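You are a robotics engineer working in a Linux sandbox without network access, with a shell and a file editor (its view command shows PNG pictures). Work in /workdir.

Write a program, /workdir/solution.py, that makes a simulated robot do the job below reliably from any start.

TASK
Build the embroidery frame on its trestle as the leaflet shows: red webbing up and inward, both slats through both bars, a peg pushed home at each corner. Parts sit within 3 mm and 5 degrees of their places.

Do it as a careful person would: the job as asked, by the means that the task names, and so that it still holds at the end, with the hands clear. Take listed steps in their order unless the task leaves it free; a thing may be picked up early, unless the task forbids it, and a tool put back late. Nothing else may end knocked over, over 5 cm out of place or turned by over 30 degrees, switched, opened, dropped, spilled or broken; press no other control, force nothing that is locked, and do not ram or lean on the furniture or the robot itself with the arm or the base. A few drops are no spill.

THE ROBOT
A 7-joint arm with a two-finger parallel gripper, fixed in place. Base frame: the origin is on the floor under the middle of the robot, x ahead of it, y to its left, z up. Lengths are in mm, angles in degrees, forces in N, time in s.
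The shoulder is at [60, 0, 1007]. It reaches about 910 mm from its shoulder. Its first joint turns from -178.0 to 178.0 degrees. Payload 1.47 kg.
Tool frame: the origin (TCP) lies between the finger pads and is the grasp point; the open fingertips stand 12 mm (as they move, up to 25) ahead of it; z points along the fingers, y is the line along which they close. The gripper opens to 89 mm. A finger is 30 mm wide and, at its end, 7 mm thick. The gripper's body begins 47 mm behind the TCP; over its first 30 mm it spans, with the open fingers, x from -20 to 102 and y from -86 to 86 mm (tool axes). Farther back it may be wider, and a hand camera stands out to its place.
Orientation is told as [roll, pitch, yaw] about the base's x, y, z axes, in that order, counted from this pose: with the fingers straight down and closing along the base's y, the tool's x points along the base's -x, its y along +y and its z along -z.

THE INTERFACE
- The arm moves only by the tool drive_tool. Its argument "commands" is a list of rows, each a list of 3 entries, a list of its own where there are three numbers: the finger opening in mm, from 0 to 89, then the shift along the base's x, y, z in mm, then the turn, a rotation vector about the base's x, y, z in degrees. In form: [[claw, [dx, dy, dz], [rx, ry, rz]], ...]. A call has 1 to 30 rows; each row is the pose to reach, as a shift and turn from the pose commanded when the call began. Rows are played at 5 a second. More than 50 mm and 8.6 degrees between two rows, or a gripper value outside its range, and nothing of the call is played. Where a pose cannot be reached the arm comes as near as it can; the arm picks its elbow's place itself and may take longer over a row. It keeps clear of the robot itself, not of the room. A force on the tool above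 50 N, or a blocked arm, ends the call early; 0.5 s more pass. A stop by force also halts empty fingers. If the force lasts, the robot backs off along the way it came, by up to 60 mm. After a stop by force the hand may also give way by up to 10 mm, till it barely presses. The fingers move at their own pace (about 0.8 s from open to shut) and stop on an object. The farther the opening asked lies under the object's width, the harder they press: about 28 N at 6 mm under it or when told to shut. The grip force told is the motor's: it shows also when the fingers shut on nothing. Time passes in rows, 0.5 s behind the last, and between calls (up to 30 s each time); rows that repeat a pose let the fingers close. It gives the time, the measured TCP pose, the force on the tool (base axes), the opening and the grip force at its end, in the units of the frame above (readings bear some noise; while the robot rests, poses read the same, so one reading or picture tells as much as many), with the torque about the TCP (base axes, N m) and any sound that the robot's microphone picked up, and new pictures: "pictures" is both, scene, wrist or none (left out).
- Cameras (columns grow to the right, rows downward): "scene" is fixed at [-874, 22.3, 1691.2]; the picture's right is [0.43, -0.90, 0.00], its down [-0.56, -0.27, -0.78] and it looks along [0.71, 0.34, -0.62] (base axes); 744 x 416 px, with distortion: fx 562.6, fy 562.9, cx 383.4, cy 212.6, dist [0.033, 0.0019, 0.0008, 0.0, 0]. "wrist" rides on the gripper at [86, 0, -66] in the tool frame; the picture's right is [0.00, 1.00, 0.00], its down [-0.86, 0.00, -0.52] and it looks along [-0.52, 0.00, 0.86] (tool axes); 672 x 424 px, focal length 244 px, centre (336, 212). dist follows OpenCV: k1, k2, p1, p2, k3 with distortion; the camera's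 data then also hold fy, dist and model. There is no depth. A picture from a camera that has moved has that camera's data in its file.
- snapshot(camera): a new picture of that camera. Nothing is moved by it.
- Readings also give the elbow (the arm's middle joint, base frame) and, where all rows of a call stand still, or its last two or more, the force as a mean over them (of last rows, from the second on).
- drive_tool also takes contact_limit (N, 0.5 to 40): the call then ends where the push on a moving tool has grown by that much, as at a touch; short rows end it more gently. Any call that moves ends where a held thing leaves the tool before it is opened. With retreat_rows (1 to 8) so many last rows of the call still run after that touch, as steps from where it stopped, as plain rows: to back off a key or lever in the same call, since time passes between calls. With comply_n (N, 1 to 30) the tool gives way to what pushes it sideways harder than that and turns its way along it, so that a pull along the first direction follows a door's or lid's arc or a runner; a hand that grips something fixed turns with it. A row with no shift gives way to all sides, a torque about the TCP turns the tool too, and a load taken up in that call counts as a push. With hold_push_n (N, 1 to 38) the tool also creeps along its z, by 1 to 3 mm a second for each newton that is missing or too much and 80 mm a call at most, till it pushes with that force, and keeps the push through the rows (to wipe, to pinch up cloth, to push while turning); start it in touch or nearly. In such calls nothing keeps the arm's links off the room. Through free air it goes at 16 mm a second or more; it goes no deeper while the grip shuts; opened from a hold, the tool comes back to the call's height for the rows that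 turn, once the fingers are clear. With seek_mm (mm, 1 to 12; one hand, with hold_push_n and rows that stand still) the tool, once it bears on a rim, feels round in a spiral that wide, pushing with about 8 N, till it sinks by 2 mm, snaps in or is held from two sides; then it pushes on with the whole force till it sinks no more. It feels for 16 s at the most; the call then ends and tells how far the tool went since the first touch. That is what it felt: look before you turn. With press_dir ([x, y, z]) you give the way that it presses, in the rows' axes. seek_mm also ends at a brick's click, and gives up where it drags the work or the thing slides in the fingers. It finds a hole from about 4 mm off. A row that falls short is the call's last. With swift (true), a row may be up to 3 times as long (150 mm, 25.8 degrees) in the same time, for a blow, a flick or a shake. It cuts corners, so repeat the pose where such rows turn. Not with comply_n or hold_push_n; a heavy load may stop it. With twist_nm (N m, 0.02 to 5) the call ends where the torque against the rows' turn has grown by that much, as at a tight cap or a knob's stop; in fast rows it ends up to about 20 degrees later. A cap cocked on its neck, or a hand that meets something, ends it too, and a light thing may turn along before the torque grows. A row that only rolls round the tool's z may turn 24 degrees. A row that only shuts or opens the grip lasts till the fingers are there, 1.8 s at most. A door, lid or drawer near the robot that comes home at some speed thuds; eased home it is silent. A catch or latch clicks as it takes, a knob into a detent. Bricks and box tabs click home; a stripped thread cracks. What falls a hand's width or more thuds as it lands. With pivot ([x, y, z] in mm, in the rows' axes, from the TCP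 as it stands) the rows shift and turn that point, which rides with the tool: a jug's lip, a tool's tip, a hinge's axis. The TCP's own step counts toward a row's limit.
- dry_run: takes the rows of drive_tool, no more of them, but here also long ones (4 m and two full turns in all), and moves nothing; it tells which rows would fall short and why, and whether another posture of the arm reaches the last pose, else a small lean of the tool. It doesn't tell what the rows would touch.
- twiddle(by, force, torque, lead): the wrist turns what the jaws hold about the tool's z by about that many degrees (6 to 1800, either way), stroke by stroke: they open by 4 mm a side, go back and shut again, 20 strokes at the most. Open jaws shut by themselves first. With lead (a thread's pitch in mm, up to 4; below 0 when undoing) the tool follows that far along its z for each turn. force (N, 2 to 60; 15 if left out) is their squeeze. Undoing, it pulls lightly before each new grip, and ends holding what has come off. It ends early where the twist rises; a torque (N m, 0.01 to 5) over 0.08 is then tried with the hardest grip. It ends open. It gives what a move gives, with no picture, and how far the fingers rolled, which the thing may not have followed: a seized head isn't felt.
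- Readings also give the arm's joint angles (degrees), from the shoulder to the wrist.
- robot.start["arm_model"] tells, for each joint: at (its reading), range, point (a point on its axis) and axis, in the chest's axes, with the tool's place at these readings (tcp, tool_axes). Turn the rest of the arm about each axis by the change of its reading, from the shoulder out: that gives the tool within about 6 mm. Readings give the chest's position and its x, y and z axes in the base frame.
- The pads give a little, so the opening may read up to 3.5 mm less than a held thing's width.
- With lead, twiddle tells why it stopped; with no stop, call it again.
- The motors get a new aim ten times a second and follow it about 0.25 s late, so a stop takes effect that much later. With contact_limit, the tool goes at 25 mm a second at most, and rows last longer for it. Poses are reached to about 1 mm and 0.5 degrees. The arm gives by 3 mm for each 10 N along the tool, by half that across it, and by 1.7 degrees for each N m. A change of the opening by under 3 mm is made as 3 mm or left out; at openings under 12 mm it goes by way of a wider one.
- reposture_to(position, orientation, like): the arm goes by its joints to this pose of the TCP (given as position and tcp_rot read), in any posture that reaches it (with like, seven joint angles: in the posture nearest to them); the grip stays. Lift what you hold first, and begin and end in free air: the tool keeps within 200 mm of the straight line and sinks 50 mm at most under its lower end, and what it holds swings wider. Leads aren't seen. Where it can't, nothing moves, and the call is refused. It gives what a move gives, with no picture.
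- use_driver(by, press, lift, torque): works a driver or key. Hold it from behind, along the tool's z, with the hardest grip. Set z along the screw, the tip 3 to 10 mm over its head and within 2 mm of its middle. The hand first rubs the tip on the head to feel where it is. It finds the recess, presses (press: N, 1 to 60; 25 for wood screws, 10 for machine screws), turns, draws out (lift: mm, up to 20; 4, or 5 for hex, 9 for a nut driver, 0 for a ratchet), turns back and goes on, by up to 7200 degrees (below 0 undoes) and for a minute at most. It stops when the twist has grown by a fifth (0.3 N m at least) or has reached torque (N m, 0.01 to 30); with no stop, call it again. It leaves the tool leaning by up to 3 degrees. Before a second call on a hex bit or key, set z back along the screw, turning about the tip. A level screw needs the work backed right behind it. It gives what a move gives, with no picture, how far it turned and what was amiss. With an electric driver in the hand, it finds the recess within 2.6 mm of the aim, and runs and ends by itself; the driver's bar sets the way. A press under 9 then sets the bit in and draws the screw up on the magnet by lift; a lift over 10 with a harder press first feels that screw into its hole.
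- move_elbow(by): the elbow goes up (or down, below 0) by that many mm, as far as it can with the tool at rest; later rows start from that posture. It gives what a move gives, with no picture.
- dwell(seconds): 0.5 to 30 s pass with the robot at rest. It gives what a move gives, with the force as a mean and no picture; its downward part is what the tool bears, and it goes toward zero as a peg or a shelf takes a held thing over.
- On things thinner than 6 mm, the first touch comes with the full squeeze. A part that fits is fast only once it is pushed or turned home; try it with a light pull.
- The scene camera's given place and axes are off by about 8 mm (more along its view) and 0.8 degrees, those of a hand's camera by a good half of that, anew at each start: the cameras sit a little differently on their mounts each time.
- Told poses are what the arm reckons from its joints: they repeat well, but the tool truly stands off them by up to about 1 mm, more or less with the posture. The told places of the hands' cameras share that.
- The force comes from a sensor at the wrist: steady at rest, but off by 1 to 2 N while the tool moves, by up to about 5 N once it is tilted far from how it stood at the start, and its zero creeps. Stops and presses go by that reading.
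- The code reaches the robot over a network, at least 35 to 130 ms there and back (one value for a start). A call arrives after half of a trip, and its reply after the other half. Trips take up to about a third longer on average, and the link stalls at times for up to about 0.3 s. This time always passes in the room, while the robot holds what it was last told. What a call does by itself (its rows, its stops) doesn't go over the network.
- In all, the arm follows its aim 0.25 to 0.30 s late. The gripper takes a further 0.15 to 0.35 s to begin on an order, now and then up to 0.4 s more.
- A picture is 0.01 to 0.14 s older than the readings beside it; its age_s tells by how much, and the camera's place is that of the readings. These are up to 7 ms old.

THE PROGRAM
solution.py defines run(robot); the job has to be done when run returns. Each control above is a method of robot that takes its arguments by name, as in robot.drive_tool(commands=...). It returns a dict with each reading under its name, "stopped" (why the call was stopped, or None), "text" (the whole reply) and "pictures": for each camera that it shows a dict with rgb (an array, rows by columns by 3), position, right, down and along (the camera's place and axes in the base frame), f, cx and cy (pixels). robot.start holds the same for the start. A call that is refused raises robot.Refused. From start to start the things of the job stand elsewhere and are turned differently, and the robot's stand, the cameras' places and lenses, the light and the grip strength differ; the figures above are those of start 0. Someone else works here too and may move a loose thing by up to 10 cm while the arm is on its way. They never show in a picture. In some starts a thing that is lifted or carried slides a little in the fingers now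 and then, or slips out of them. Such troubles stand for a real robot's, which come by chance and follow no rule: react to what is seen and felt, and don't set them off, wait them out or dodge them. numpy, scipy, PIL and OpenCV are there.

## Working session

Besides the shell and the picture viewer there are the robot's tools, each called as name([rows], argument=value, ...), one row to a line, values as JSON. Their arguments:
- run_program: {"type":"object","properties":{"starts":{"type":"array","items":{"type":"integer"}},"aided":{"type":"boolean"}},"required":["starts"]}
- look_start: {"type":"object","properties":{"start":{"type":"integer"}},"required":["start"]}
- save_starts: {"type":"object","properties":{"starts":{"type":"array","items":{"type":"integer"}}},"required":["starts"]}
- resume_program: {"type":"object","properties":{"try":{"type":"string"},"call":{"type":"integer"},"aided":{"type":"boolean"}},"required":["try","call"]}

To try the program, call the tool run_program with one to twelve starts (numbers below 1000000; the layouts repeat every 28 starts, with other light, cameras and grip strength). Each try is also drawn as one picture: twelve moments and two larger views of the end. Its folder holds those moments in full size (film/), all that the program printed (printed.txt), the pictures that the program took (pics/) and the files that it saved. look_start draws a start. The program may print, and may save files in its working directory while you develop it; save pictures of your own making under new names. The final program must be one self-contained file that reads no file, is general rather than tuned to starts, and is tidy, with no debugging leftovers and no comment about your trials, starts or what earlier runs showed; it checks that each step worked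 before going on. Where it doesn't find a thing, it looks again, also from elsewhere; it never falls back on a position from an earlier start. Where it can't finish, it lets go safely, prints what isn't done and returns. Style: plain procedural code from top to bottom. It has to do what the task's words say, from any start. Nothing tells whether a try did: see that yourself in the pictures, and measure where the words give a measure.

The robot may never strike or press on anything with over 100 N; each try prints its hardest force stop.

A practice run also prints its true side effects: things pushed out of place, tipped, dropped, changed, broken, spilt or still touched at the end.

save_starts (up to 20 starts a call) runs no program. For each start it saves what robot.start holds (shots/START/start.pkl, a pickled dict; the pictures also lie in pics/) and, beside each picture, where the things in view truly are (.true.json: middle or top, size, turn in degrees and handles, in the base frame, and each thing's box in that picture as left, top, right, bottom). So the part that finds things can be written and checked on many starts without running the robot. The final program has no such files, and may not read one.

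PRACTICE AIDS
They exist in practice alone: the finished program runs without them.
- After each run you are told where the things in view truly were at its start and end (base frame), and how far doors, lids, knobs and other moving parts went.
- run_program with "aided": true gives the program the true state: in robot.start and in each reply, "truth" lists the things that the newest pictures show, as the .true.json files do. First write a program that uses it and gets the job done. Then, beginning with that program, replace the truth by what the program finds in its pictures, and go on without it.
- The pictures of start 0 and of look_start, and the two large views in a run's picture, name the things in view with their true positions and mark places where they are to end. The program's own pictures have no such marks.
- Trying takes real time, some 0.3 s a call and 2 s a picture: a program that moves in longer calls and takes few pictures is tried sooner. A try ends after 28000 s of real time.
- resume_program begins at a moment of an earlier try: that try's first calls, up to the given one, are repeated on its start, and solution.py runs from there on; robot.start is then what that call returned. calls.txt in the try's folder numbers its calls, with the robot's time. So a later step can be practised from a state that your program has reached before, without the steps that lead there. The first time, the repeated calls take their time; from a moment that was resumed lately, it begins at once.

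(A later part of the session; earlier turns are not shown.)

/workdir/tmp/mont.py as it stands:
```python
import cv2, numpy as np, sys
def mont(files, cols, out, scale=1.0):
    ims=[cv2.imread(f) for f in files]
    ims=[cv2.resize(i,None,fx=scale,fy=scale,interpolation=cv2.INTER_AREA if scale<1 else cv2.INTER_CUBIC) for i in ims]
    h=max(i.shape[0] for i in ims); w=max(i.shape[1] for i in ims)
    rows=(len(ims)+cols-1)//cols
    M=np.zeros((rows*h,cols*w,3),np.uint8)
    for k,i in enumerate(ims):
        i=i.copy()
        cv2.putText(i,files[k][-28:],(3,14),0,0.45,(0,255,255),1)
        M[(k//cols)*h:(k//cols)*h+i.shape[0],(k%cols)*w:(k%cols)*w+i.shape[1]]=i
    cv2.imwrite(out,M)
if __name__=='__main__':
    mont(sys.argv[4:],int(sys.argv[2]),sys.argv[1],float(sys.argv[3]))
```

```bash
cd /workdir && grep -n -i "left the tool\|thud\|sound" runs/049_start1033/calls.txt | head; head -5 runs/049_start1033/calls.txt | cut -c1-250; ls src
```

```text
1 2.9 s reposture_to
2 3.7 s drive_tool
3 5.0 s reposture_to
4 5.9 s drive_tool
5 7.7 s drive_tool
a_geom.py
b_see.py
c_arm.py
d_find.py
e_hold.py
f_bars.py
g_slats.py
h_pegs.py
y_run.py
z_debug.py
```

```bash
cd /workdir && ls runs/049_start1033/pics/*.png | tail -40 | tr '\n' ' ' && python3 tmp/mont.py tmp/m1033.png 3 0.8 $(ls runs/049_start1033/pics/*wrist.png | tail -9) && sed -n 500,720p solution.py
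```

```text
runs/049_start1033/pics/446_wrist.png runs/049_start1033/pics/449_wrist.png runs/049_start1033/pics/452_wrist.png runs/049_start1033/pics/454_wrist.png runs/049_start1033/pics/461_wrist.png runs/049_start1033/pics/464_wrist.png runs/049_start1033/pics/467_wrist.png runs/049_start1033/pics/469_wrist.png runs/049_start1033/pics/474_wrist.png runs/049_start1033/pics/477_wrist.png runs/049_start1033/pics/481_wrist.png runs/049_start1033/pics/483_wrist.png runs/049_start1033/pics/489_wrist.png runs/049_start1033/pics/492_wrist.png runs/049_start1033/pics/495_wrist.png runs/049_start1033/pics/497_wrist.png runs/049_start1033/pics/502_wrist.png runs/049_start1033/pics/506_wrist.png runs/049_start1033/pics/509_wrist.png runs/049_start1033/pics/511_wrist.png runs/049_start1033/pics/516_wrist.png runs/049_start1033/pics/519_wrist.png runs/049_start1033/pics/522_wrist.png runs/049_start1033/pics/524_wrist.png runs/049_start1033/pics/530_wrist.png runs/049_start1033/pics/534_wrist.png runs/049_start1033/pics/537_wrist.png runs/049_start1033/pics/539_wrist.png runs/049_start1033/pics/545_wrist.png runs/049_start1033/pics/548_wrist.png runs/049_start1033/pics/551_wrist.png runs/049_start1033/pics/553_wrist.png runs/049_start1033/pics/560_wrist.png runs/049_start1033/pics/563_wrist.png runs/049_start1033/pics/566_wrist.png runs/049_start1033/pics/568_wrist.png runs/049_start1033/pics/573_wrist.png runs/049_start1033/pics/576_wrist.png runs/049_start1033/pics/579_wrist.png runs/049_start1033/pics/581_wrist.png             found.append((strain[i], q[i]))
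    return found


def obstacles(but=None):
    """Boxes round everything known in the room, but for the part with this pose."""
    loose = [(T, SHAPES[kind]) for kind, poses in S["loose"].items() for T in poses]
    return blocks([(T, shape) for T, shape in S["fixed"] + list(S["built"].values()) + loose
                   if but is None or apart(T, but)[0] > 1])


def above_table(room):
    """These boxes without the table, for when the fingertips may touch it."""
    return room[room[:, 2, 3] > S["frame"][2, 3]]


def hand(gap):
    """Boxes round the hand in the tool frame."""
    return blocks([(np.eye(4), HAND + fingers(gap))])


def hand_clearance(poses, room):
    """How far the hand and its load stay from the room with the tool at each of these poses."""
    own = hand(S["gap"])
    if S["held"]:
        own = np.vstack([own, blocks([(S["held"]["pose"], S["held"]["shape"])])])
    return np.array([clearance(T @ own, room) for T in poses])


def path_clearance(angles):
    """How far the forearm, the hand and its load stay from the room in each posture."""
    room, (poses, points, _) = obstacles(), chain(angles)
    forearms = [np.array([shift(*point) @ np.diag([50, 50, 50, 1]) for point in np.linspace(p[3], p[4], 4)[2:]])
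                for p in points]
    return np.minimum(hand_clearance(poses, room), [clearance(forearm, room[len(BODY):]) for forearm in forearms])


def wide_enough(gaps):
    """Whether a way with these gaps is safe: it is nowhere much tighter than at its ends."""
    return gaps[-1] > 5 and gaps.min() > min(35, gaps[0] - 4, gaps[-1] - 4)


def bend(angles):
    """How far the tool strays from a straight line through these postures; a dip counts fourfold."""
    points = chain(angles)[0][:, :3, 3]
    line = np.linspace(points[0], points[-1], len(points))
    return max(np.linalg.norm(points - line, axis=1).max(), 4 * (line[:, 2].min() - points[:, 2].min()))


def reposture(q):
    """Takes the arm to this posture, or a like one in which the tool has the same pose."""
    T = chain(q[None])[0][0]
    turned = Rotation.from_matrix((T @ inv(DOWN))[:3, :3]).as_euler("xyz", degrees=True)
    reply = note(S["robot"].reposture_to(position=T[:3, 3].tolist(), orientation=turned.tolist(), like=q.tolist()))
    if reply["stopped"]:
        raise Mishap("the arm was stopped on its way: %s" % reply["stopped"])


def pinned(q, places):
    """Postures near the rows of q that have the tool at these places."""
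    for _ in range(8):
        pose, points, axes = chain(q)
        J, miss = np.cross(axes, pose[:, None, :3, 3] - points), places - pose[:, :3, 3]
        q = q + np.degrees(J @ np.linalg.solve(J.swapaxes(1, 2) @ J + 100 * np.eye(3), miss[..., None]))[..., 0]
    return np.clip(q, *(S["arm"]["range"] + [5, -5]).T)


def route(goal, count, raised, low):
    """The postures between which the arm goes to the posture goal in so many legs."""
    stops = np.linspace(S["joints"], goal, count + 1)
    places = apply(inv(S["frame"]), chain(stops)[0][:, :3, 3])
    if low:  # straight, but away from the table's edge
        places = np.linspace(places[0], places[-1], count + 1) + raised * UP
        places[:, 1] = np.clip(places[:, 1], -40, 70)
    else:
        places[:, 2] = np.maximum(places[:, 2], places[[0, -1], 2].mean() + raised)
    stops[1:-1] = pinned(stops, apply(S["frame"], places))[1:-1]
    return stops


def follow(leg, gently):
    """Takes the arm along a row of postures; in several steps, if the way is much bent or has to be gentle."""
    ends = leg[[0, -1]]
    steps = max(np.ptp(ends, axis=0).max() / 13, apart(*chain(ends)[0])[0] / 45) if gently else bend(leg) / 90
    for q in np.linspace(*ends, 2 + int(steps))[1:-1]:
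        with contextlib.suppress(S["robot"].Refused):  # near its mast, the arm passes places where it won't stop
            reposture(q)
    reposture(ends[1])


def go_by_joints(T):
    """Takes the tool to pose T by its joints, if there is a way that is clear of the room.

    A peg rolls far when it is dropped, so it is carried low and slowly.
    """
    goals = sorted(postures(T), key=lambda goal: goal[0] + abs(goal[1] - S["joints"]).max() / 150)
    gently = S["held"] is not None and S["held"]["kind"] == "peg"
    routes = [(5, raised, True) for raised in (0, 20, 45) if gently]
    routes += [(count, raised, False) for count, raised in ((1, 0), (2, 30), (3, 30), (3, 80), (4, 120), (4, 220))]
    for (count, raised, low), (_, goal) in itertools.product(routes, goals[:5]):
        stops = route(goal, count, raised, low)
        legs = np.linspace(stops[:-1], stops[1:], 4 + 16 // count, axis=1)
        if max(map(bend, legs)) < 165 and wide_enough(path_clearance(np.vstack(legs))):
            with contextlib.suppress(S["robot"].Refused):
                for leg in legs:
                    follow(leg, gently)
                return True
    return False


def go_straight(T):
    """Takes the tool to pose T in a straight line, if that is clear of the room."""
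    start = S["tool"]
    way, swing = T[:3, 3] - start[:3, 3], rotvec(inv(start) @ T)
    poses = [shift(*way * t) @ start @ turn(*swing * t) for t in np.linspace(0, 1, 20)]
    return (np.linalg.norm(swing) < 70 and any(strain < 4 for strain, _ in postures(T))
            and wide_enough(hand_clearance(poses, obstacles())) and move(T, limit=10, step=5))


def try_travel(T):
    """Takes the tool to pose T, if need be by way of a roomier place. Tells whether it got there."""
    if go_by_joints(T) or go_straight(T):
        return True
    x, y, z = S["tool"][:3, 3] - S["arm"]["point"][0]
    outward = np.clip(480 / np.hypot(x, y), 0.8, 1.4) - 1
    go_straight(shift(x * outward, y * outward, 40 - z) @ S["tool"])
    return go_by_joints(T) or go_straight(T)


def travel(T):
    if not try_travel(T):
        raise Mishap("the arm finds no clear way")


def move(T, limit=None, step=30.0):
    """Moves the tool straight to T; with a limit, till it meets that force. Tells whether it arrived."""
    way, swing = T[:3, 3] - S["tool"][:3, 3], rotvec(T @ inv(S["tool"]))
    count = int(min(30, 1 + max(np.linalg.norm(way) / step, np.linalg.norm(swing) / 7)))
    rows = [[S["claw"], (way * t).tolist(), (swing * t).tolist()] for t in np.arange(1, count + 1) / count]
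    reply = note(S["robot"].drive_tool(commands=rows, **({"contact_limit": limit} if limit else {})))
    if reply["stopped"] and not limit:
        raise Mishap("the arm was stopped: %s" % reply["stopped"])
    return not reply["stopped"] and apart(T, S["tool"])[0] < 3


def rise(height):
    move(shift(z=height) @ S["tool"])


def withdraw(gap):
    """Opens the fingers, draws them back and lifts the hand over everything on the table."""
    set_claw(min(89, gap))
    if S["tool"][2, 2] > -0.9:
        move(S["tool"] @ shift(z=-30), step=10)
    rise(max(0, S["frame"][2, 3] + 150 - S["tool"][2, 3]))


def set_claw(gap):
    """Opens or shuts the fingers; whatever they held is let go."""
    S.update(claw=float(gap), held=None)
    note(S["robot"].drive_tool(commands=[[S["claw"], [0, 0, 0], [0, 0, 0]]]))


def look():
    """A picture from the hand's camera, taken once the arm has come to rest."""
    reply = note(S["robot"].drive_tool(commands=[[S["claw"], [0, 0, 0], [0, 0, 0]]], pictures="wrist"))
    return make_view(reply["pictures"]["wrist"], S["tool"], S["gap"])


def easiest(plans, best=np.inf, choice=None):
    """The fault and details of the best plan that the arm can carry out, if that beats the one given.

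    Each plan is (fault, tool poses, details); the poses' strain adds to its fault.
    """
    strains = {}
    for fault, poses, details in sorted(plans, key=lambda plan: plan[0]):
        for T in poses:
            if fault < best:
                key = T.round(1).tobytes()
                if key not in strains:
                    strains[key] = min([strain for strain, _ in postures(T)], default=np.inf)
                fault += strains[key]
        if fault < best:
            best, choice = fault, details
    return best, choice


def learn_arm(start):
    """Keeps the arm's joints and their ranges, in the base frame."""
    model, chest = start["arm_model"], np.array(start["chest position"])
    tool = shift(*chest + model["tcp"])
    tool[:3, :3] = Rotation.from_matrix(np.array(model["tool_axes"]).T).as_matrix()
    S["arm"] = {"at": np.array(model["at"]), "range": np.array(model["range"]), "tool": tool,
                "point": chest + model["point"],
                "axis": np.array(model["axis"]) / np.linalg.norm(model["axis"], axis=1, keepdims=True)}


# ---------------------------------------------------------------- looking round

TRESTLE_PATTERN = [
    ("dark", 25, [((-132, 132), (128 * j, 158 * j), 1) for j in SIDES]
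     + [((-132, 132), (165 * j, 185 * j), -0.5) for j in SIDES]),
    ("dark", 8, [((48 * i, 72 * i), (-128, 128), 1) for i in SIDES] + [((-40, 40), (-110, 110), -0.5)])]
# For each kind of part: its pattern, the angles to try, and the heights at which its middle may lie.
PATTERNS = {
    "bar": ([("pale", 28, [((-14, 14), (-150, 150), 1), ((-3, 14), (-80, 80), -1)]
              + [((-14, 14), (155 * j, 175 * j), -1) for j in SIDES]),
             ("red", 29, [((-3, 23), (-80, 80), 1)])], np.arange(0, 360, 3), [14]),
    "slat": ([("pale", 15, [((-150, 150), (-12, 12), 1)]
               + [((-150, 150), (17 * j, 29 * j), -0.7) for j in SIDES])], np.arange(0, 180, 3), [15.5, 3.5]),
    "block": ([("dark", 25, [((-25, 25), (-90, 90), 1)]
                + [((42 * i, 55 * i), (-90, 90), -1) for i in SIDES])], np.arange(0, 180, 5), [15])}
ANY_PART_PATTERN = [("part", 20, [((-150, 150), (-11, 11), 1)]
                     + [((-150, 150), (24 * j, 36 * j), -0.3) for j in SIDES]
                     + [((165 * i, 190 * i), (-11, 11), -1) for i in SIDES])]
# Places of the camera over the trestle's frame from which all of the table is seen.
OVERVIEW = (30, -90, 480)
LOOKOUTS = [(330, -60, 380), (0, -170, 280), (0, 70, 330), (440, 20, 300), (250, 80, 300), (-250, -60, 400)]
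ROUNDS = {"bar": [OVERVIEW] + LOOKOUTS, "slat": [OVERVIEW] + LOOKOUTS[::-1], "peg": LOOKOUTS + [OVERVIEW]}
```

View /workdir/tmp/m1033.png

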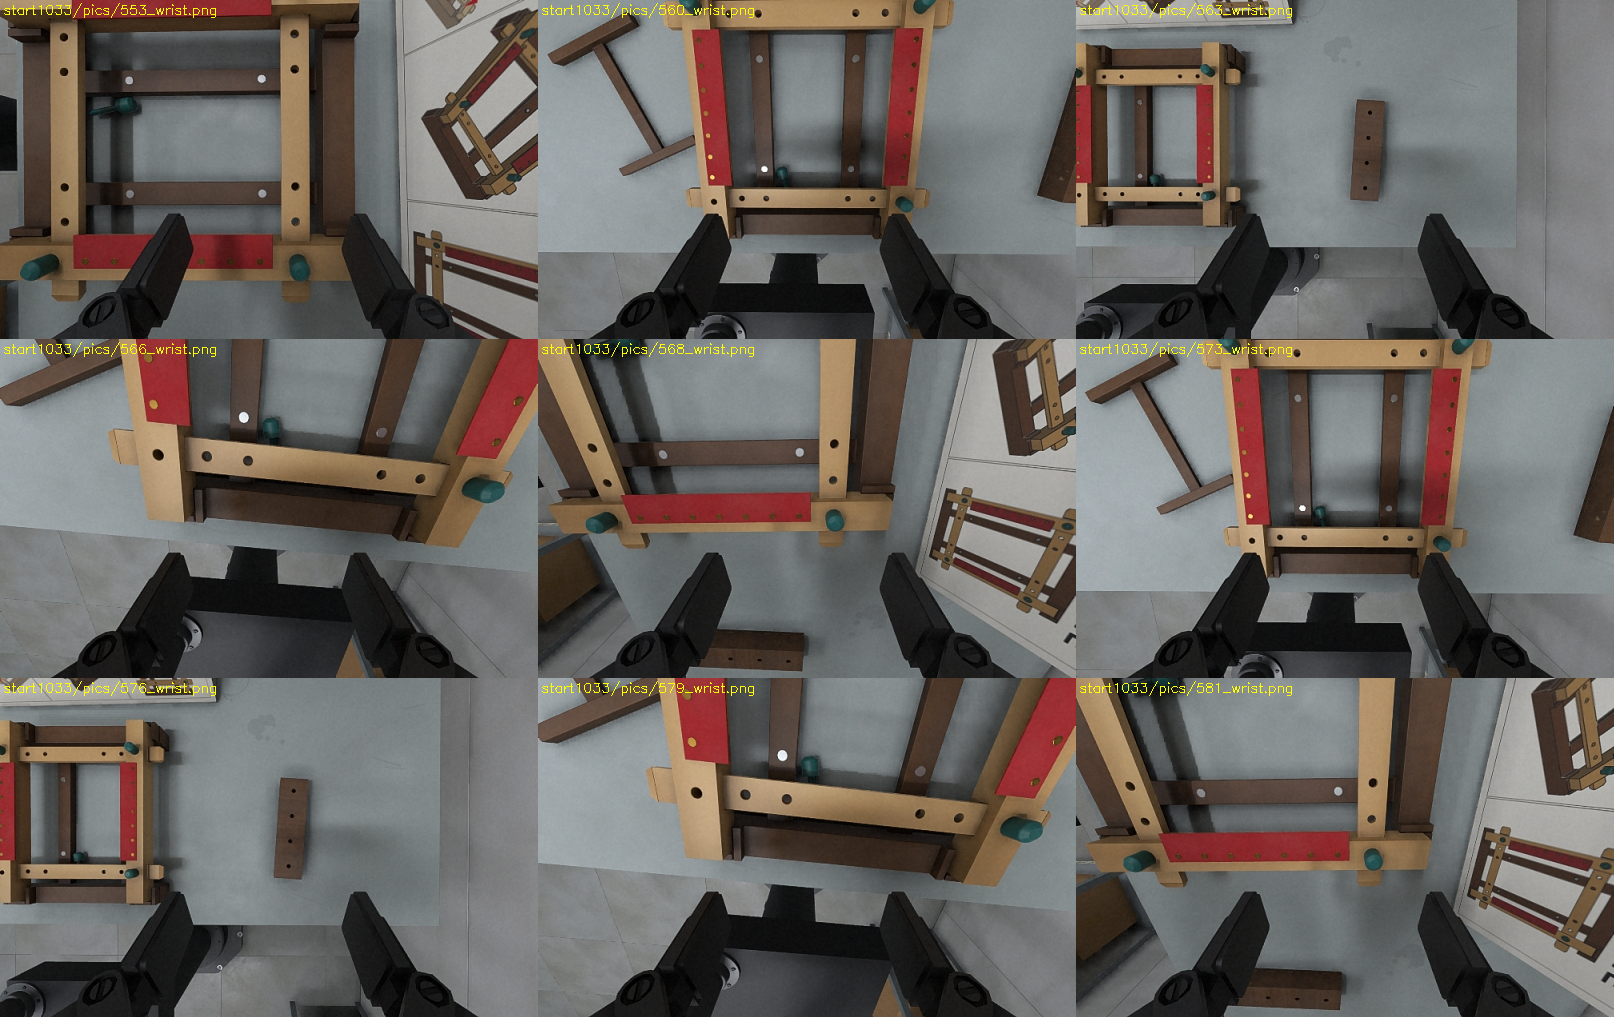

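```bash
cd /workdir && cat tmp/awk.py; echo -----; cat tmp/t10.py; echo -----; cat mk.sh; echo ----; cat src/z_debug.py; nproc; cat tmp/pre.json tmp/drops.json; ls tmp/resume.txt
```

```text
import sys
_a=sys.argv[1:]; sys.argv=sys.argv[:1]
exec(open('/workdir/tmp/plan.py').read())
def scene(s):
    setup(s); built_bars()
    for row in SIDES: S['built'][SLAT_NAMES[row]]=(S['frame']@slat_place(row,1),SLAT)
    S['loose']['slat']=[]; S['loose']['peg']=[]
def samples(n,seed=0):
    rng=np.random.default_rng(seed); tr=blocks([(np.eye(4),TRESTLE)]); out=[]
    while len(out)<n:
        P=shift(rng.uniform(-190,190),rng.uniform(-185,185),7.5)@turn(z=rng.uniform(0,360))@turn(x=90)
        if clearance(blocks([(P,PEG)]),tr)>0: out.append(P)
    return out
if _a[:1]==['map']:
    scene(int(_a[1])); img=np.full((800,800,3),255,np.uint8)
    px=lambda p:(int(400+2*p[0]),int(400-2*p[1]))
    for T,sh in [(np.eye(4),TRESTLE)]+[(inv(S['frame'])@T,sh) for T,sh in S['built'].values()]:
        for c,_,f in sh:
            if f is None:
                q=apply(T,c); cv2.rectangle(img,px(q.min(0)),px(q.max(0)),(150,150,150),1)
    n=[0,0]
    for P in samples(int(_a[2])):
        f,_=plan_peg(S['frame']@P); bad=f>25; n[int(bad)]+=1
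        col=(0,0,255) if bad else (0,160,0)
        cv2.line(img,px(P[:3,3]),px(apply(P,[0,0,-42])),col,1); cv2.circle(img,px(P[:3,3]),6,col,-1)
    print(n); cv2.imwrite('tmp/a.png',img)
def ext(P,tilts=(0,15,30,42,54),skews=(0,-18,18,-35,35)):
    room=above_table(obstacles(but=P)); back=heading(P[:3,2]); me=blocks([(P,PEG)]); plans=[]
    room=room[np.linalg.norm(room[:,:2,3]-P[:2,3],axis=1)-np.linalg.norm(room[:,:3,:3],axis=(1,2))<330]
    for (along,width,sk),yaw,tilt in itertools.product(((0,15,skews),(-26,6,skews),(-35,6,skews),(-17,50,(90,80,100))),(0,180),tilts):
        for skew in sk:
            T=low_grasp(apply(P,[0,0,along]),10,back+yaw+skew,tilt,width)
            gap=next((g for g in range(width+7,width+30,4) if clearance(T@blocks([(np.eye(4),fingers(g)[:2])]),me)>2),None)
            if gap is None: continue
            own=np.vstack([T@hand(gap),me]); free=clearance(T@hand(gap),room)
            if free<0.5: continue
            out=-T[:3,2]*[1,1,0]/max(1e-3,np.hypot(*T[:2,2]))
            for run,lift in ((0,5),(15,15),(35,15),(55,15),(30,3),(60,3)):
                v=out*run+[0,0,lift]
                sweep=np.vstack([shift(*w)@own for w in (v/2,v,v+[0,0,18],v+[0,0,36],v+[0,0,54])])
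                f=min(free,clearance(sweep,room))
                if f>0.5:
                    plans.append((8*max(0,1-f/3)**2+tilt/30+abs((skew+45)%90-45)/15+run/30,[T,shift(*v+[0,0,HOVER])@T],(along,skew,tilt,run,gap)));break
    return easiest(plans)
if _a[:1]==['ext']:
    scene(int(_a[1])); img=np.full((800,800,3),255,np.uint8)
    px=lambda p:(int(400+2*p[0]),int(400-2*p[1]))
    for T,sh in [(np.eye(4),TRESTLE)]+[(inv(S['frame'])@T,sh) for T,sh in S['built'].values()]:
        for c,_,f in sh:
            if f is None:
                q=apply(T,c); cv2.rectangle(img,px(q.min(0)),px(q.max(0)),(150,150,150),1)
    n=[0,0]
    for P in samples(int(_a[2])):
        f,p=ext(S['frame']@P); bad=f>25; n[int(bad)]+=1
        col=(0,0,255) if bad else (0,160,0)
        cv2.line(img,px(P[:3,3]),px(apply(P,[0,0,-42])),col,1); cv2.circle(img,px(P[:3,3]),6,col,-1)
    print(n); cv2.imwrite('tmp/a.png',img)
def ext2(P,tilts,skews,asides=True):
    room=above_table(obstacles()); back=heading(P[:3,2]); plans=[]
    for (along,width,sk),yaw,(tilt,aside) in itertools.product(((0,15,skews),(-26,6,skews),(-17,50,(90,80,100))),(0,180),tilts):
        for skew in sk:
            T=low_grasp(apply(P,[0,0,along]),10,back+yaw+skew,tilt,width,aside)
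            for spare in (7,12,22):
                f=crowding(T,width+spare,room,3)
                if f<20: plans.append((f+tilt/30+abs((skew+45)%90-45)/15,[T,shift(z=HOVER)@T],(along,skew,tilt,spare)))
    return easiest(plans)
if _a[:1]==['cmp']:
    scene(int(_a[1])); res=[]
    for P in samples(int(_a[2]))+[shift(-146.3,19.1,7.5)@turn(88,-22.4,-22.3)]:
        P=S['frame']@P; S['loose']['peg']=[P]
        a=plan_peg(P)[0]<25
        res.append([a, a or ext2(P,[(0,0),(0,11),(0,-11),(12,0),(22,0),(30,0),(36,0)],(0,-18,18,-35,35))[0]<25,
                    a or ext2(P,[(0,0),(0,11),(0,-11),(12,0),(22,0),(33,0),(44,0),(54,0)],(0,-18,18,-35,35))[0]<25,
                    a or ext2(P,[(0,0),(0,11),(0,-11),(12,0),(22,0),(33,0),(44,0),(54,0)],(0,-20,20,-40,40,55,-55))[0]<25, a or ext(P)[0]<25])
    print(np.sum(res,0),len(res),res[-1])
if _a[:1]==['open']:
    scene(int(_a[1])); img=np.full((800,800,3),255,np.uint8)
    px=lambda p:(int(400+2*p[0]),int(400-2*p[1]))
    for T,sh in [(np.eye(4),TRESTLE)]+[(inv(S['frame'])@T,sh) for T,sh in S['built'].values()]:
        for c,_,f in sh:
            if f is None:
                q=apply(T,c); cv2.rectangle(img,px(q.min(0)),px(q.max(0)),(150,150,150),1)
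    n=[0,0]
    ss=[P for P in samples(900,1) if (128<abs(P[0,3])<160 and abs(P[1,3])<130) or (abs(P[0,3])<48 and 50<abs(P[1,3])<86)][:int(_a[2])]
    for P in ss:
        f,p=plan_peg(S['frame']@P); bad=p is None; n[int(bad)]+=1
        col=(0,0,255) if bad else (0,160,0)
        if bad:
            try: plan_rake(S['frame']@P); col=(255,0,0) if last[0]<28 else (255,0,255)
            except Mishap: pass
        cv2.line(img,px(P[:3,3]),px(apply(P,[0,0,-42])),col,1); cv2.circle(img,px(P[:3,3]),6,col,-1)
    print(n); cv2.imwrite('tmp/a.png',img)
-----
import sys
_b=sys.argv[1:]; sys.argv=sys.argv[:1]
exec(open('/workdir/tmp/awk.py').read().split("if _a[:1]==['map']")[0])
scene(16); ims=[]
for f in _b:
    img=np.full((700,700,3),255,np.uint8); px=lambda p:(int(350+1.7*p[0]),int(350-1.7*p[1]))
    for T,sh in [(np.eye(4),TRESTLE)]+[(inv(S['frame'])@T,sh) for T,sh in S['built'].values()]:
        for c,_,fa in sh:
            if fa is None: q=apply(T,c); cv2.rectangle(img,px(q.min(0)),px(q.max(0)),(150,150,150),1)
    for P,k,fault in pickle.load(open(f,'rb')):
        col=[(180,220,180),(255,0,0),(0,0,255),(0,160,255)][k]
        cv2.line(img,px(P[:3,3]),px(apply(P,[0,0,-42])),col,1+(k>0)); cv2.circle(img,px(P[:3,3]),7,col,-1)
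    ims.append(img)
cv2.imwrite('tmp/a.png',np.hstack(ims))
-----
#!/bin/bash
# mk.sh [final]: builds solution.py
cd /workdir
if [ "$1" = final ]; then cat src/[a-y]_*.py > solution.py; else cat src/[a-z]_*.py > solution.py; fi
python3 -m py_compile solution.py && wc -l solution.py
----


# ================================================================ DEBUG (not in the final program)
import time as _time, traceback as _tb, pickle as _pk
np.set_printoptions(precision=2, suppress=True, linewidth=200)
_log = []
_n = [0]
def _six(T): return np.r_[T[:3, 3], rotvec(T)]
def _loc(T): return _six(inv(S["frame"]) @ T) if "frame" in S else _six(T)
def L(*a):
    with open("log.txt", "a") as f: print("%5.0f" % S.get("clock", 0), *a, file=f)
def _wrap(name, after):
    f = globals()[name]
    def g(*a, **k):
        r = f(*a, **k); after(r, *a, **k); return r
    globals()[name] = g
def _name(shape): return next((k for k, v in list(SHAPES.items()) + [("trestle", TRESTLE)] if v is shape), "other")
_note = note
def note(reply):
    S["clock"] = reply["clock"]; S["grip"] = reply.get("grasp_force"); S["calls"] = S.get("calls", 0) + 1
    if reply.get("stopped") or "out of reach" in reply.get("text", "") or "sound" in reply.get("text", ""):
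        L("  REPLY", reply.get("stopped"), "|", reply["text"][:260].replace("\n", " "))
    if reply.get("heard"): L("  HEARD", reply["heard"])
    if reply.get("pictures") and reply.get("truth"): S["truth"] = reply["truth"]
    return _note(reply)
def _on_look(v):
    _n[0] += 1; v["id"] = _n[0]
    _pk.dump({k: (x if k != "rgb" else np.clip(x * 125 + .5, 0, 255).astype(np.uint8)) for k, x in v.items()} | {"S": {k: x for k, x in S.items() if k != "robot"}}, open("v%03d.pkl" % _n[0], "wb"))
    L("look", _n[0], "tool", _loc(v["tool"] @ inv(DOWN)), "gap", S["gap"])
_wrap("look", _on_look)
_depth = [0]
def _on_fit(r, views, shape, T, leeway, **k):
    if not _depth[0]:
        L("  fit", _name(shape), [v.get("id") for v in views], "share %.2f" % r[1], _loc(r[0]), "moved", _six(inv(T) @ r[0]), *(["mount", _six(S["mount"])] if k.get("calibrate") else []))
        with open("fits.pkl", "ab") as f: _pk.dump(([v.get("id") for v in views], _name(shape), T, r[0], leeway, k, S["mount"]), f)
_wrap("fit", _on_fit)
def _quiet(name):
    f = globals()[name]
    def g(*a, **k):
        _depth[0] += 1
        try: r = f(*a, **k)
        finally: _depth[0] -= 1
        L(" ", name, a[1:], [_loc(T).round(0).astype(int).tolist() for T in r]); return r
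    globals()[name] = g
_quiet("find_parts"); _quiet("find_pegs")
_wrap("find_leaflet", lambda r, v: L("  leaflet", None if r is None else _loc(r)))
_wrap("move", lambda r, T, limit=None, step=0: L("  move", r, "limit", limit, _loc(S["tool"])[:3], "miss", _six(inv(S["frame"]) @ S["tool"] @ inv(T) @ S["frame"])[3:], _loc(S["tool"])[:3] - _loc(T)[:3], "F", S["force"], S["joints"].round(0).astype(int)))
_reposture = reposture
def reposture(like):
    try: return _reposture(like)
    except S["robot"].Refused as e:
        L("  REFUSED", _loc(chain(like[None])[0][0])[:3].round(0), like.round(0).astype(int), str(e)[:300]); raise
_wrap("reposture", lambda r, like: L("  reposture", _loc(S["tool"])[:3], S["joints"].round(0).astype(int), "like off", abs(S["joints"] - like).max().round(0)))
_wrap("rake_peg", lambda r, P: L("DRAGGED", _loc(P), _loc(r)))
_wrap("go_straight", lambda r, T: L("  GO_STRAIGHT", r))
_wrap("go_by_joints", lambda r, T: r or L("  NO JOINT WAY", _loc(T)))
_wrap("set_claw", lambda r, g: L("  claw", g, S["gap"], "F", S["force"], "grip", S.get("grip")))
_wrap("easiest", lambda r, plans, *a: a or L("  easiest %.2f of %d" % (r[0], len(plans))))
_wrap("plan_peg", lambda r, P, *a: L("  plan_peg %.1f" % r[0], _loc(P).round(0), r[1] and (r[1][1:], "tilt %.0f" % np.degrees(np.arccos(min(1, -(P @ r[1][0])[2, 2]))), "skew %.0f" % np.degrees(np.arcsin(np.clip(r[1][0][2, 1], -1, 1))))))
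_Minit = Mishap.__init__
def _minit(self, *a):
    _Minit(self, *a); L("MISHAP", *a); S.setdefault("mishaps", []).append("%.0f %s" % (S.get("clock", 0), a[0][:50]))
Mishap.__init__ = _minit
import os as _os, json as _json
_drops = []
try: _drops = _json.load(open("/workdir/tmp/drops.json")).get(_os.getcwd().split("start")[-1], [])
except Exception: pass
_picks = {}
def _on_pick(r, kind, *a):
    _picks[kind] = _picks.get(kind, 0) + 1; S["since"] = 0; L("PICKED", kind, _picks[kind])
_wrap("pick", _on_pick)
def _maybe_drop(*a, **k):
    if S.get("held"):
        S["since"] += 1; kind = S["held"]["kind"]
        for d in _drops:
            if d[:3] == [kind, _picks[kind], S["since"]]:
                L("PROVOKED DROP", d, _loc(held_pose()))
                if len(d) > 3:
                    T = S["frame"] @ shift(*d[3][:3]) @ turn(z=d[3][5]) @ turn(*d[3][3:5], 0)
                    S["since"] = 1000; travel(carrying(T))
                S["robot"].drive_tool(commands=[[min(89, S["gap"] + 14), [0, 0, 0], [0, 0, 0]]])
                note(S["robot"].drive_tool(commands=[[0, [0, 0, 0], [0, 0, 0]]]))
_wrap("move", _maybe_drop); _wrap("reposture", _maybe_drop)
_wrap("check_frame", lambda r: L("CHECK doubted", r))
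_wrap("out_of_place", lambda r, v, name, *a: L("  out_of_place", name, r))
_wrap("triangulate_peg", lambda r, v, P: L("  triangulated", _loc(P), _loc(r)))
_wrap("find_fallen", lambda r, v, kind: L("  find_fallen", kind, [_loc(T).round(0).astype(int).tolist() for T in r]))
def _quiet_one(name, show):
    f = globals()[name]
    def g(*a, **k):
        _depth[0] += 1
        try: r = f(*a, **k)
        finally: _depth[0] -= 1
        L(" ", name, *show(r, *a)); return r
    globals()[name] = g
_quiet_one("see_peg", lambda r, v, c: (c, "%.1f" % r))
if _os.path.exists("/workdir/tmp/resume.txt"):
    def find_trestle():
        old = _pk.load(open("/workdir/runs/" + open("/workdir/tmp/resume.txt").read().strip(), "rb"))["S"]
        S.update({k: old[k] for k in ("frame", "mount", "fixed", "loose", "begun", "found", "lens", "claw")})
        S["built"] = {n: (T, SHAPES[n.split()[-1]]) for n, (T, _) in old["built"].items()}
_pre = _json.load(open("/workdir/tmp/pre.json")).get(_os.getcwd().split("start")[-1], [])
def _prestep(r):
    while _pre:
        P = min([T for T in survey("peg") if not on_trestle(T) and not upright(T)], key=lambda T: plan_peg(T)[0])
        P = inspect_peg(P); grasp, gap, width, _ = plan_peg(P)[1]
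        x, y, yaw = _pre.pop(0)
        pick("peg", P, grasp, gap, width, peg_leeway(P)); rise(100)
        goal = turn(z=heading(S["frame"][:3, 0]) + yaw - heading(-P[:3, 2])) @ P
        goal[:3, 3] = apply(S["frame"], [x, y, 7.6]); set_down(goal); L("PRESET", _loc(goal))
if not _os.path.exists("/workdir/tmp/resume.txt"): _wrap("find_trestle", _prestep)
_run = run
def run(robot):
    t = _time.process_time()
    try: _run(robot)
    except Exception:
        L(_tb.format_exc()); print(_tb.format_exc()[-300:])
    print("calls", S.get("calls"), "looks", _n[0], "cpu %.0f" % (_time.process_time() - t), [m.split()[0] for m in S.get("mishaps", [])])
2
{}
{}ls: cannot access 'tmp/resume.txt': No such file or directory
```

```bash
cd /workdir && sed -n 136,157p solution.py; sed -n 425,500p solution.py; sed -n 720,752p solution.py; sed -n 875,1103p solution.py
```

```text
def blocks(things):
    """The boxes round all pieces of things, a list of (pose, shape).

    Each box is a matrix that maps the cube from -1 to 1 onto it.
    """
    return np.array([T @ shift(*(corners.min(0) + corners.max(0)) / 2) @ np.diag([*np.ptp(corners, axis=0) / 2, 1])
                     for T, shape in things for corners, _, facing in shape if facing is None])


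def clearance(first, second):
    """The least gap between two sets of boxes; below zero where they overlap."""
    a, b = np.broadcast_arrays(first[:, None, :3].swapaxes(2, 3), second[None, :, :3].swapaxes(2, 3))
    sides = np.concatenate([a[:, :, :3], b[:, :, :3]], 2)
    crossed = np.cross(a[:, :, :3, None], b[:, :, None, :3]).reshape(*a.shape[:2], 9, 3)
    axes = np.concatenate([sides, crossed + 1e-6], 2)
    axes /= np.linalg.norm(axes, axis=3, keepdims=True)
    between = abs(axes @ (a - b)[:, :, 3, :, None])[..., 0]
    return (between - abs(axes @ sides.swapaxes(2, 3)).sum(3)).max(2).min()


# ---------------------------------------------------------------- pictures

# ---------------------------------------------------------------- the arm

class Mishap(Exception):
    """Something went otherwise than planned, so the step has to begin anew."""


# The robot's own column and mast, which the hand and its load keep off.
MAST = np.array([-105.0, 150.0])
BODY = [(box((-25, 145), (-85, 85), (0, 1100)), None, None),
        (box(MAST[0] + [-35, 35], MAST[1] + [-35, 35], (0, 2000)), None, None)]


def gripping():
    """Whether something keeps the fingers from closing as far as they were told."""
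    return S["gap"] > S["claw"] + 1


def note(reply):
    """Keeps the readings of a reply."""
    T = shift(*reply["position"])
    T[:3, :3] = Rotation.from_euler("xyz", reply["tcp_rot"], degrees=True).as_matrix()
    S.update(tool=T @ DOWN, gap=reply["finger_gap"], joints=np.array(reply["joint angles"], float),
             force=np.array(reply["ft_force"], float))
    if S["held"] and (not gripping() or S["gap"] < S["held"]["width"] - 3 or "left the tool" in str(reply["stopped"])):
        kind, S["held"] = S["held"]["kind"], None
        raise Mishap("the %s has slipped out of the fingers" % kind)
    return reply


def chain(angles):
    """The tool's pose and each joint's point and axis, for rows of joint angles."""
    arm = S["arm"]
    T = np.tile(np.eye(4), (len(angles), 1, 1))
    points, axes = [], []
    for i, (point, axis) in enumerate(zip(arm["point"], arm["axis"])):
        points.append(T[:, :3, :3] @ point + T[:, :3, 3])
        axes.append(T[:, :3, :3] @ axis)
        step = np.tile(np.eye(4), (len(angles), 1, 1))
        step[:, :3, :3] = Rotation.from_rotvec(np.outer(angles[:, i] - arm["at"][i], axis), degrees=True).as_matrix()
        step[:, :3, 3] = point - step[:, :3, :3] @ point
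        T = T @ step
    return T @ arm["tool"], np.stack(points, 1), np.stack(axes, 1)


def postures(T):
    """The postures in which the tool has pose T, as (strain, joint angles), easiest first."""
    arm = S["arm"]
    wrist = apply(T, [0, 0, -247]) - arm["point"][0]
    if np.linalg.norm(wrist) > 722:
        return []
    q = np.array([[heading(wrist) - 0.6 * swivel, 30, swivel, 90, roll, 60, spin]
                  for swivel in (-35, 0, 30, 60) for roll in (-110, 0, 110) for spin in (-120, 0, 120)])
    freedom = np.array([1, 1, 0.3, 1, 1, 1, 1])[:, None]
    low, high = arm["range"].T
    for _ in range(30):
        pose, points, axes = chain(q)
        askew = Rotation.from_matrix(T[:3, :3] @ pose[:, :3, :3].swapaxes(1, 2)).as_rotvec()
        error = np.c_[T[:3, 3] - pose[:, :3, 3], 200 * askew]
        J = np.concatenate([np.cross(axes, pose[:, None, :3, 3] - points), 200 * axes], 2)
        K = J * freedom
        step = (freedom * K @ np.linalg.solve(K.swapaxes(1, 2) @ K + 60 * np.eye(6), error[..., None]))[..., 0]
        q = q + np.degrees(step) / np.maximum(1, abs(step).max(1, keepdims=True) / 0.5)
        q = np.clip((q + 180) % 360 - 180, np.where(low < -170, -180, low), np.where(low < -170, 180, high))
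    links = points[:, [1, 3, 4], :2]
    along = np.linspace(links[:, :-1], links[:, 1:], 8)
    mast = np.linalg.norm(along - MAST, axis=3).min((0, 2))
    room = np.minimum(q - low, high - q).min(1)
    agility = np.linalg.svd(J, compute_uv=False)[:, -1]
    strain = ((np.maximum(0, 25 - room) / 10) ** 2 + (np.maximum(0, 125 - mast) / 20) ** 2
              + (np.maximum(0, 70 - agility) / 20) ** 2 + (q[:, 2] / 60) ** 2 + (q[:, 4] / 150) ** 2)
    usable = ((np.linalg.norm(error, axis=1) < 1) & (room > 4) & (q[:, 3] > 31) & (mast > 70) & (agility > 15)
              & (points[:, 4, 2] > S["frame"][2, 3] + 135))
    found = []
    for i in np.argsort(strain):
        if usable[i] and all(abs(q[i] - other).max() > 8 for _, other in found):
            found.append((strain[i], q[i]))

def tool_pose(point, yaw, tilt=0.0):
    """The tool at a point, with its camera toward the heading yaw and raised by tilt."""
    return shift(*point) @ turn(z=yaw - 180) @ turn(y=tilt) @ DOWN


def bearing(point):
    return heading(point[:3] - S["arm"]["point"][0])


def place_camera(eye, yaw=None):
    """Takes the camera to this point or near it, looking down. Tells whether it got there."""
    yaw = bearing(eye) if yaw is None else yaw
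    room, own, plans = obstacles(), hand(S["gap"]), []
    for tilt, aside, (out, left) in itertools.product(
            (31, 20, 8), (0, -30, 30, -60, 60), ((0, 0), (-60, 0), (60, 0), (-130, 0), (0, -90), (60, -170))):
        T = tool_pose(eye + apply(turn(z=bearing(eye)), [out, left, 0]), yaw + aside, tilt) @ shift(*-S["lens"])
        free = clearance(T @ own, room)
        fault = (31 - tilt) / 10 + abs(aside) / 40 + np.hypot(out, left) / 12 + max(0, 60 - free) / 10
        plans += [(fault, [T], T)] if free > 20 else []
    for _ in range(5):
        T = easiest(plans)[1]
        if T is None:
            break
        if try_travel(T):
            return True
        plans = [plan for plan in plans if apart(plan[2], T)[0] > 55]
    return False


def look_from(eye, yaw=None):
    if not place_camera(eye, yaw):
        raise Mishap("the camera can't get to its viewpoint")


def peg_leeway(T):
    """How far a resting peg may be off, in its own frame."""
    return [3, 3, 1, 2, 2, 0.01] if abs(T[2, 2]) > 0.8 else [3, 0.4, 3, 1.5, 10, 0.01]


def peg_poses(heads, pitch):
    """Poses of a peg with its head at one of these points, pointing all ways; a pitch of -90 stands it up."""
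    turns = [turn(z=yaw) @ turn(x=90 + pitch) for yaw in range(0, 360, 8)]
    return np.concatenate([shift(*head) @ np.array(turns) for head in heads])


def likeliest_peg(views, poses):
    """Of these poses, the one in which the pictures best bear out a peg."""
    spots = np.vstack([np.outer(np.linspace(-38, 4, 15), UP), box((-4, 4), (-4, 4), (-4, 3))])
    spots = np.array([apply(T, spots) for T in poses])
    return poses[sum(confirmed(view, "teal", np.eye(4), spots).sum(1) for view in views).argmax()]


def find_pegs(view):
    """The loose pegs that a picture shows, lying or standing in a hole, the clearest first."""
    placed = [thing for name, thing in S["built"].items() if name in PEG_NAMES.values()]
    teal = colours(view)["teal"] & (hidden(view, S["fixed"][3:] + placed) == 0)
    teal, found = cv2.morphologyEx(teal.astype(np.uint8), cv2.MORPH_CLOSE, np.ones((3, 3))), []
    holes = [apply(T, [0, y, 32]) for T in S["loose"]["block"] for y in (-67.5, -22.5, 22.5, 67.5)]
    for _ in range(12):
        depth = cv2.GaussianBlur(cv2.distanceTransform(teal, cv2.DIST_L2, 5), (0, 0), 1)
        pixel = np.array(np.unravel_index(depth.argmax(), depth.shape)[::-1])
        head = on_plane(view, pixel[None], S["frame"][2, 3] + 7.5)[0]
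        scale = view["f"] / apply(inv(camera(view)), head)[2]
        if depth.max() < max(0.9, 2.5 * scale):
            break
        standing = [hole for hole in holes if np.linalg.norm(project(view, np.eye(4), hole) - pixel) < 9 * scale]
        T = shift(*standing[0]) if standing else likeliest_peg([view], peg_poses([head], 0))
        x, y, _ = apply(inv(S["frame"]), head)
        if depth.max() < 14 * scale and abs(x) < 650 and -215 < y < 400:
            found.append(fit([view], PEG, T, peg_leeway(T), reach=4))
        teal[hidden(view, [(T, PEG)]) > 0] = 0
        cv2.circle(teal, pixel.tolist(), int(1.5 * depth.max()) + 2, 0, -1)
    return [T for T, share in sorted(found, key=lambda result: -result[1]) if share > 0.3]


def missing():
    """The parts that are not in their places yet, in the leaflet's order."""
    return [name for names in (BAR_NAMES, SLAT_NAMES, PEG_NAMES) for name in names.values() if name not in S["built"]]


def mark_built(name, place, shape):
    S["built"][name] = (S["frame"] @ place, shape)
    S["begun"].discard(name)


def add_loose(kind, poses):
    """Notes these parts, unless they are known already."""
    for T in poses:
        long = {"bar": 1, "slat": 0, "peg": 2}[kind]
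        if all(np.linalg.norm(np.delete((inv(old) @ T)[:3, 3], long)) > 12 or apart(old, T)[0] > 40
               for old in S["loose"][kind]):
            S["loose"][kind].append(T)


def survey(kind):
    """Looks over the table, from one place after another, till the loose parts of this kind are found."""
    loose = S["loose"]
    loose.update(bar=[], slat=[], peg=[])
    wanted = {other: sum(name.endswith(other) for name in missing()) for other in ("bar", "slat")}
    set_claw(89)
    for eye in ROUNDS[kind]:
        if not place_camera(apply(S["frame"], eye), heading(S["frame"][:3, 1])):
            continue
        view = look()
        loose["block"] = find_parts(view, "block")[:1] or loose["block"]
        add_loose("peg", find_pegs(view))
        for other in wanted:
            if len(loose[other]) < wanted[other]:
                add_loose(other, find_parts(view, other))
        if len(loose[kind]) < wanted.get(kind, 0):
            add_loose(kind, find_fallen(view, kind))
        if len(loose[kind]) >= wanted.get(kind, 1):
            break
    if not loose[kind]:
        raise Mishap("no loose %s is to be seen" % kind)
    return loose[kind]


# ---------------------------------------------------------------- holding things

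HOVER = 85.0  # how high over a grasp the hand comes and goes


def short_of(T, distance):
    """The tool so far short of pose T on its way down; a slanting hand goes the last stretch along its fingers."""
    along = min(distance, 33) if T[2, 2] > -0.75 else 0
    return shift(z=distance - along) @ T @ shift(z=-along)


def crowding(T, gap, room, wanted):
    """A fault for the hand that comes to pose T and leaves again; it grows as the hand has less room than wanted."""
    body, tips = np.split(hand(gap), [len(HAND)])
    body = np.vstack([T @ body, T @ shift(z=-30) @ body, short_of(T, 60) @ body])
    free = min(clearance(np.vstack([body, T @ tips, short_of(T, 30) @ tips]), room),
               clearance(body, blocks([(S["frame"], TABLE)])) - 5)
    return 8 * max(0.0, 1 - free / wanted) ** 2 + (20 if free < 0 else 0)


def tried_before(T):
    """A fault for a grasp that has failed already."""
    return 3.0 * sum(distance < 10 and angle < 8 for distance, angle in (apart(T, old) for old in S["failed"]))


def on_trestle(P):
    x, y, _ = (inv(S["frame"]) @ P)[:3, 3]
    return abs(x) < 175 and abs(y) < 170


def urgency(P):
    """A bonus for a part that has fallen onto the trestle or onto other things."""
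    return 8 * on_trestle(P) + (0 if P[2, 3] < S["frame"][2, 3] + 18 else 3)


def covering(kind, P):
    """The things that may hide some of this loose part from above, as (pose, shape)."""
    if kind == "slat" or P[2, 3] < S["frame"][2, 3] + 18:
        return list(S["built"].values()) + [(T, BLOCK) for T in S["loose"]["block"]]
    return []


def pick(kind, P, grasp, gap, width, leeway):
    """Takes the part at pose P, with the tool at the pose grasp in the part's frame."""
    expected, shape, covers = P, SHAPES[kind], covering(kind, P)
    set_claw(gap)
    S["failed"].append(P @ grasp)
    travel(short_of(P @ grasp, HOVER))
    for height in (33, 0):
        view = look()
        if shows(view, P, shape, covers):
            P, share = fit([view], shape, P, leeway, reach=10 if height else 6, covers=covers)
            if share < 0.5:
                raise Mishap("the %s is no longer where it was" % kind)
        T = short_of(P @ grasp, height)
        move(T, limit=4, step=5 if height else 3)
        if apart(S["tool"], T)[0] > (5 if kind == "slat" else 3.5):
            raise Mishap("the fingers met something above the %s" % kind)
    set_claw(width - 2.4 if kind == "peg" else 0)  # a peg is held lightly, lest it shoot away if it slips
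    if not (gripping() and -3.5 < S["gap"] - width < (7 if kind == "peg" else 1.5)):
        raise Mishap("the %s isn't between the fingers" % kind)
    S["failed"].pop()
    pose = inv(S["tool"]) @ P
    pose[1, 3] = inv(grasp)[1, 3]
    S["held"] = {"kind": kind, "shape": shape, "pose": pose, "width": S["gap"], "from": P}
    S["loose"][kind] = [T for T in S["loose"][kind] if apart(T, expected)[0] > 1]


def held_pose():
    return S["tool"] @ S["held"]["pose"]


def measure_held(view, leeway, covers=()):
    """Sees how the held part sits in the fingers now; it may have slid, swung or rolled."""
    held, pad = S["held"], shift(z=finger_tip(S["gap"]) - 8)
    enough, slides, swings, rolls = {"bar": (0.88, (0, -7, 7), (0, -4, 4), (0, -8, 8, -16, 16)),
                                     "slat": (0.88, (0, -7, 7), (0, -4, 4), (0,)),
                                     "peg": (0.65, (0,), (0, -10, 10, -20, 20), (0,))}[held["kind"]]
    guesses = [view["tool"] @ shift(x, 0, z) @ pad @ turn(roll, swing) @ inv(pad) @ held["pose"]
               for x, swing, z, roll in itertools.product(slides, swings, (0, 4), rolls)]
    T, share = best_fit([view], held["shape"], guesses, leeway, enough, reach=10, covers=covers)
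    if share < 0.35:
        raise Mishap("the %s has shifted in the fingers" % held["kind"])
    held["pose"] = inv(view["tool"]) @ T
    return T


def carrying(T):
    """The tool's pose when the held part has pose T."""
    return T @ inv(S["held"]["pose"])


def bring(T, point=(0, 0, 0)):
    """Brings the held part to pose T, with this point of it placed most exactly."""
    move(carrying(T))
    miss = apply(T, point) - apply(held_pose(), point)
    if np.linalg.norm(miss) > 0.6:
        move(shift(*miss) @ S["tool"])


def frame_seen(view, covers=()):
    """The trestle's pose as this picture shows it."""
    T, share = fit([view], TRESTLE, S["frame"], [0.7, 0.7, 0.3, 0.02, 0.02, 0.15], reach=4,
                   covers=list(S["built"].values()) + list(covers))
    return T if share > 0.5 else S["frame"]


def set_down(P):
    """Lays the held part down with pose P and takes the hand away."""
    travel(carrying(shift(z=70) @ P))
    move(carrying(shift(z=15) @ P), limit=4, step=5)
    move(carrying(shift(z=-1) @ P), limit=3, step=1.5)
    withdraw(S["gap"] + 7)


def lay_aside(ways, regrip=None):
    """Lays the held part down on a free place to the right of the trestle, and gives its pose there.

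    Each way is (fault, a pose that tells how the part is turned, its height over
    the table). regrip gives, for a pose of the part, the grasp that is to follow.
    """
    shape, room, plans = S["held"]["shape"], above_table(obstacles()), []
    corners = np.vstack([corners for corners, _, _ in shape])
    for (fault, lying, height), x, y, yaw in itertools.product(
            ways, range(160, 340, 30), range(-100, 101, 50), range(0, 360, 30)):
        P = shift(x, y) @ turn(z=yaw) @ turn(*rotvec(lying))
        spread = apply(P, corners)
        P = S["frame"] @ shift(z=height - spread[:, 2].min()) @ P
        possible = abs(spread[:, 1]).max() < 168 and carrying(P)[2, 2] < -0.2
        free = clearance(blocks([(P, shape)]), room) if possible else 0
        if free > 12:
            poses = [carrying(P)] + ([regrip(P)] if regrip else [])
            tight = [crowding(T, S["gap"] + 10, room, 10) for T in poses]
            total = fault + sum(tight) + max(0, 35 - free) / 5 + abs(y) / 100 + apart(P, held_pose())[1] / 90
            plans += [(total, poses, P)] if tight[0] < 20 else []
    P = easiest(plans)[1]
    if P is None:
        raise Mishap("there is no room to lay the %s down" % S["held"]["kind"])
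    set_down(P)
    return P


# ---------------------------------------------------------------- the bars
```

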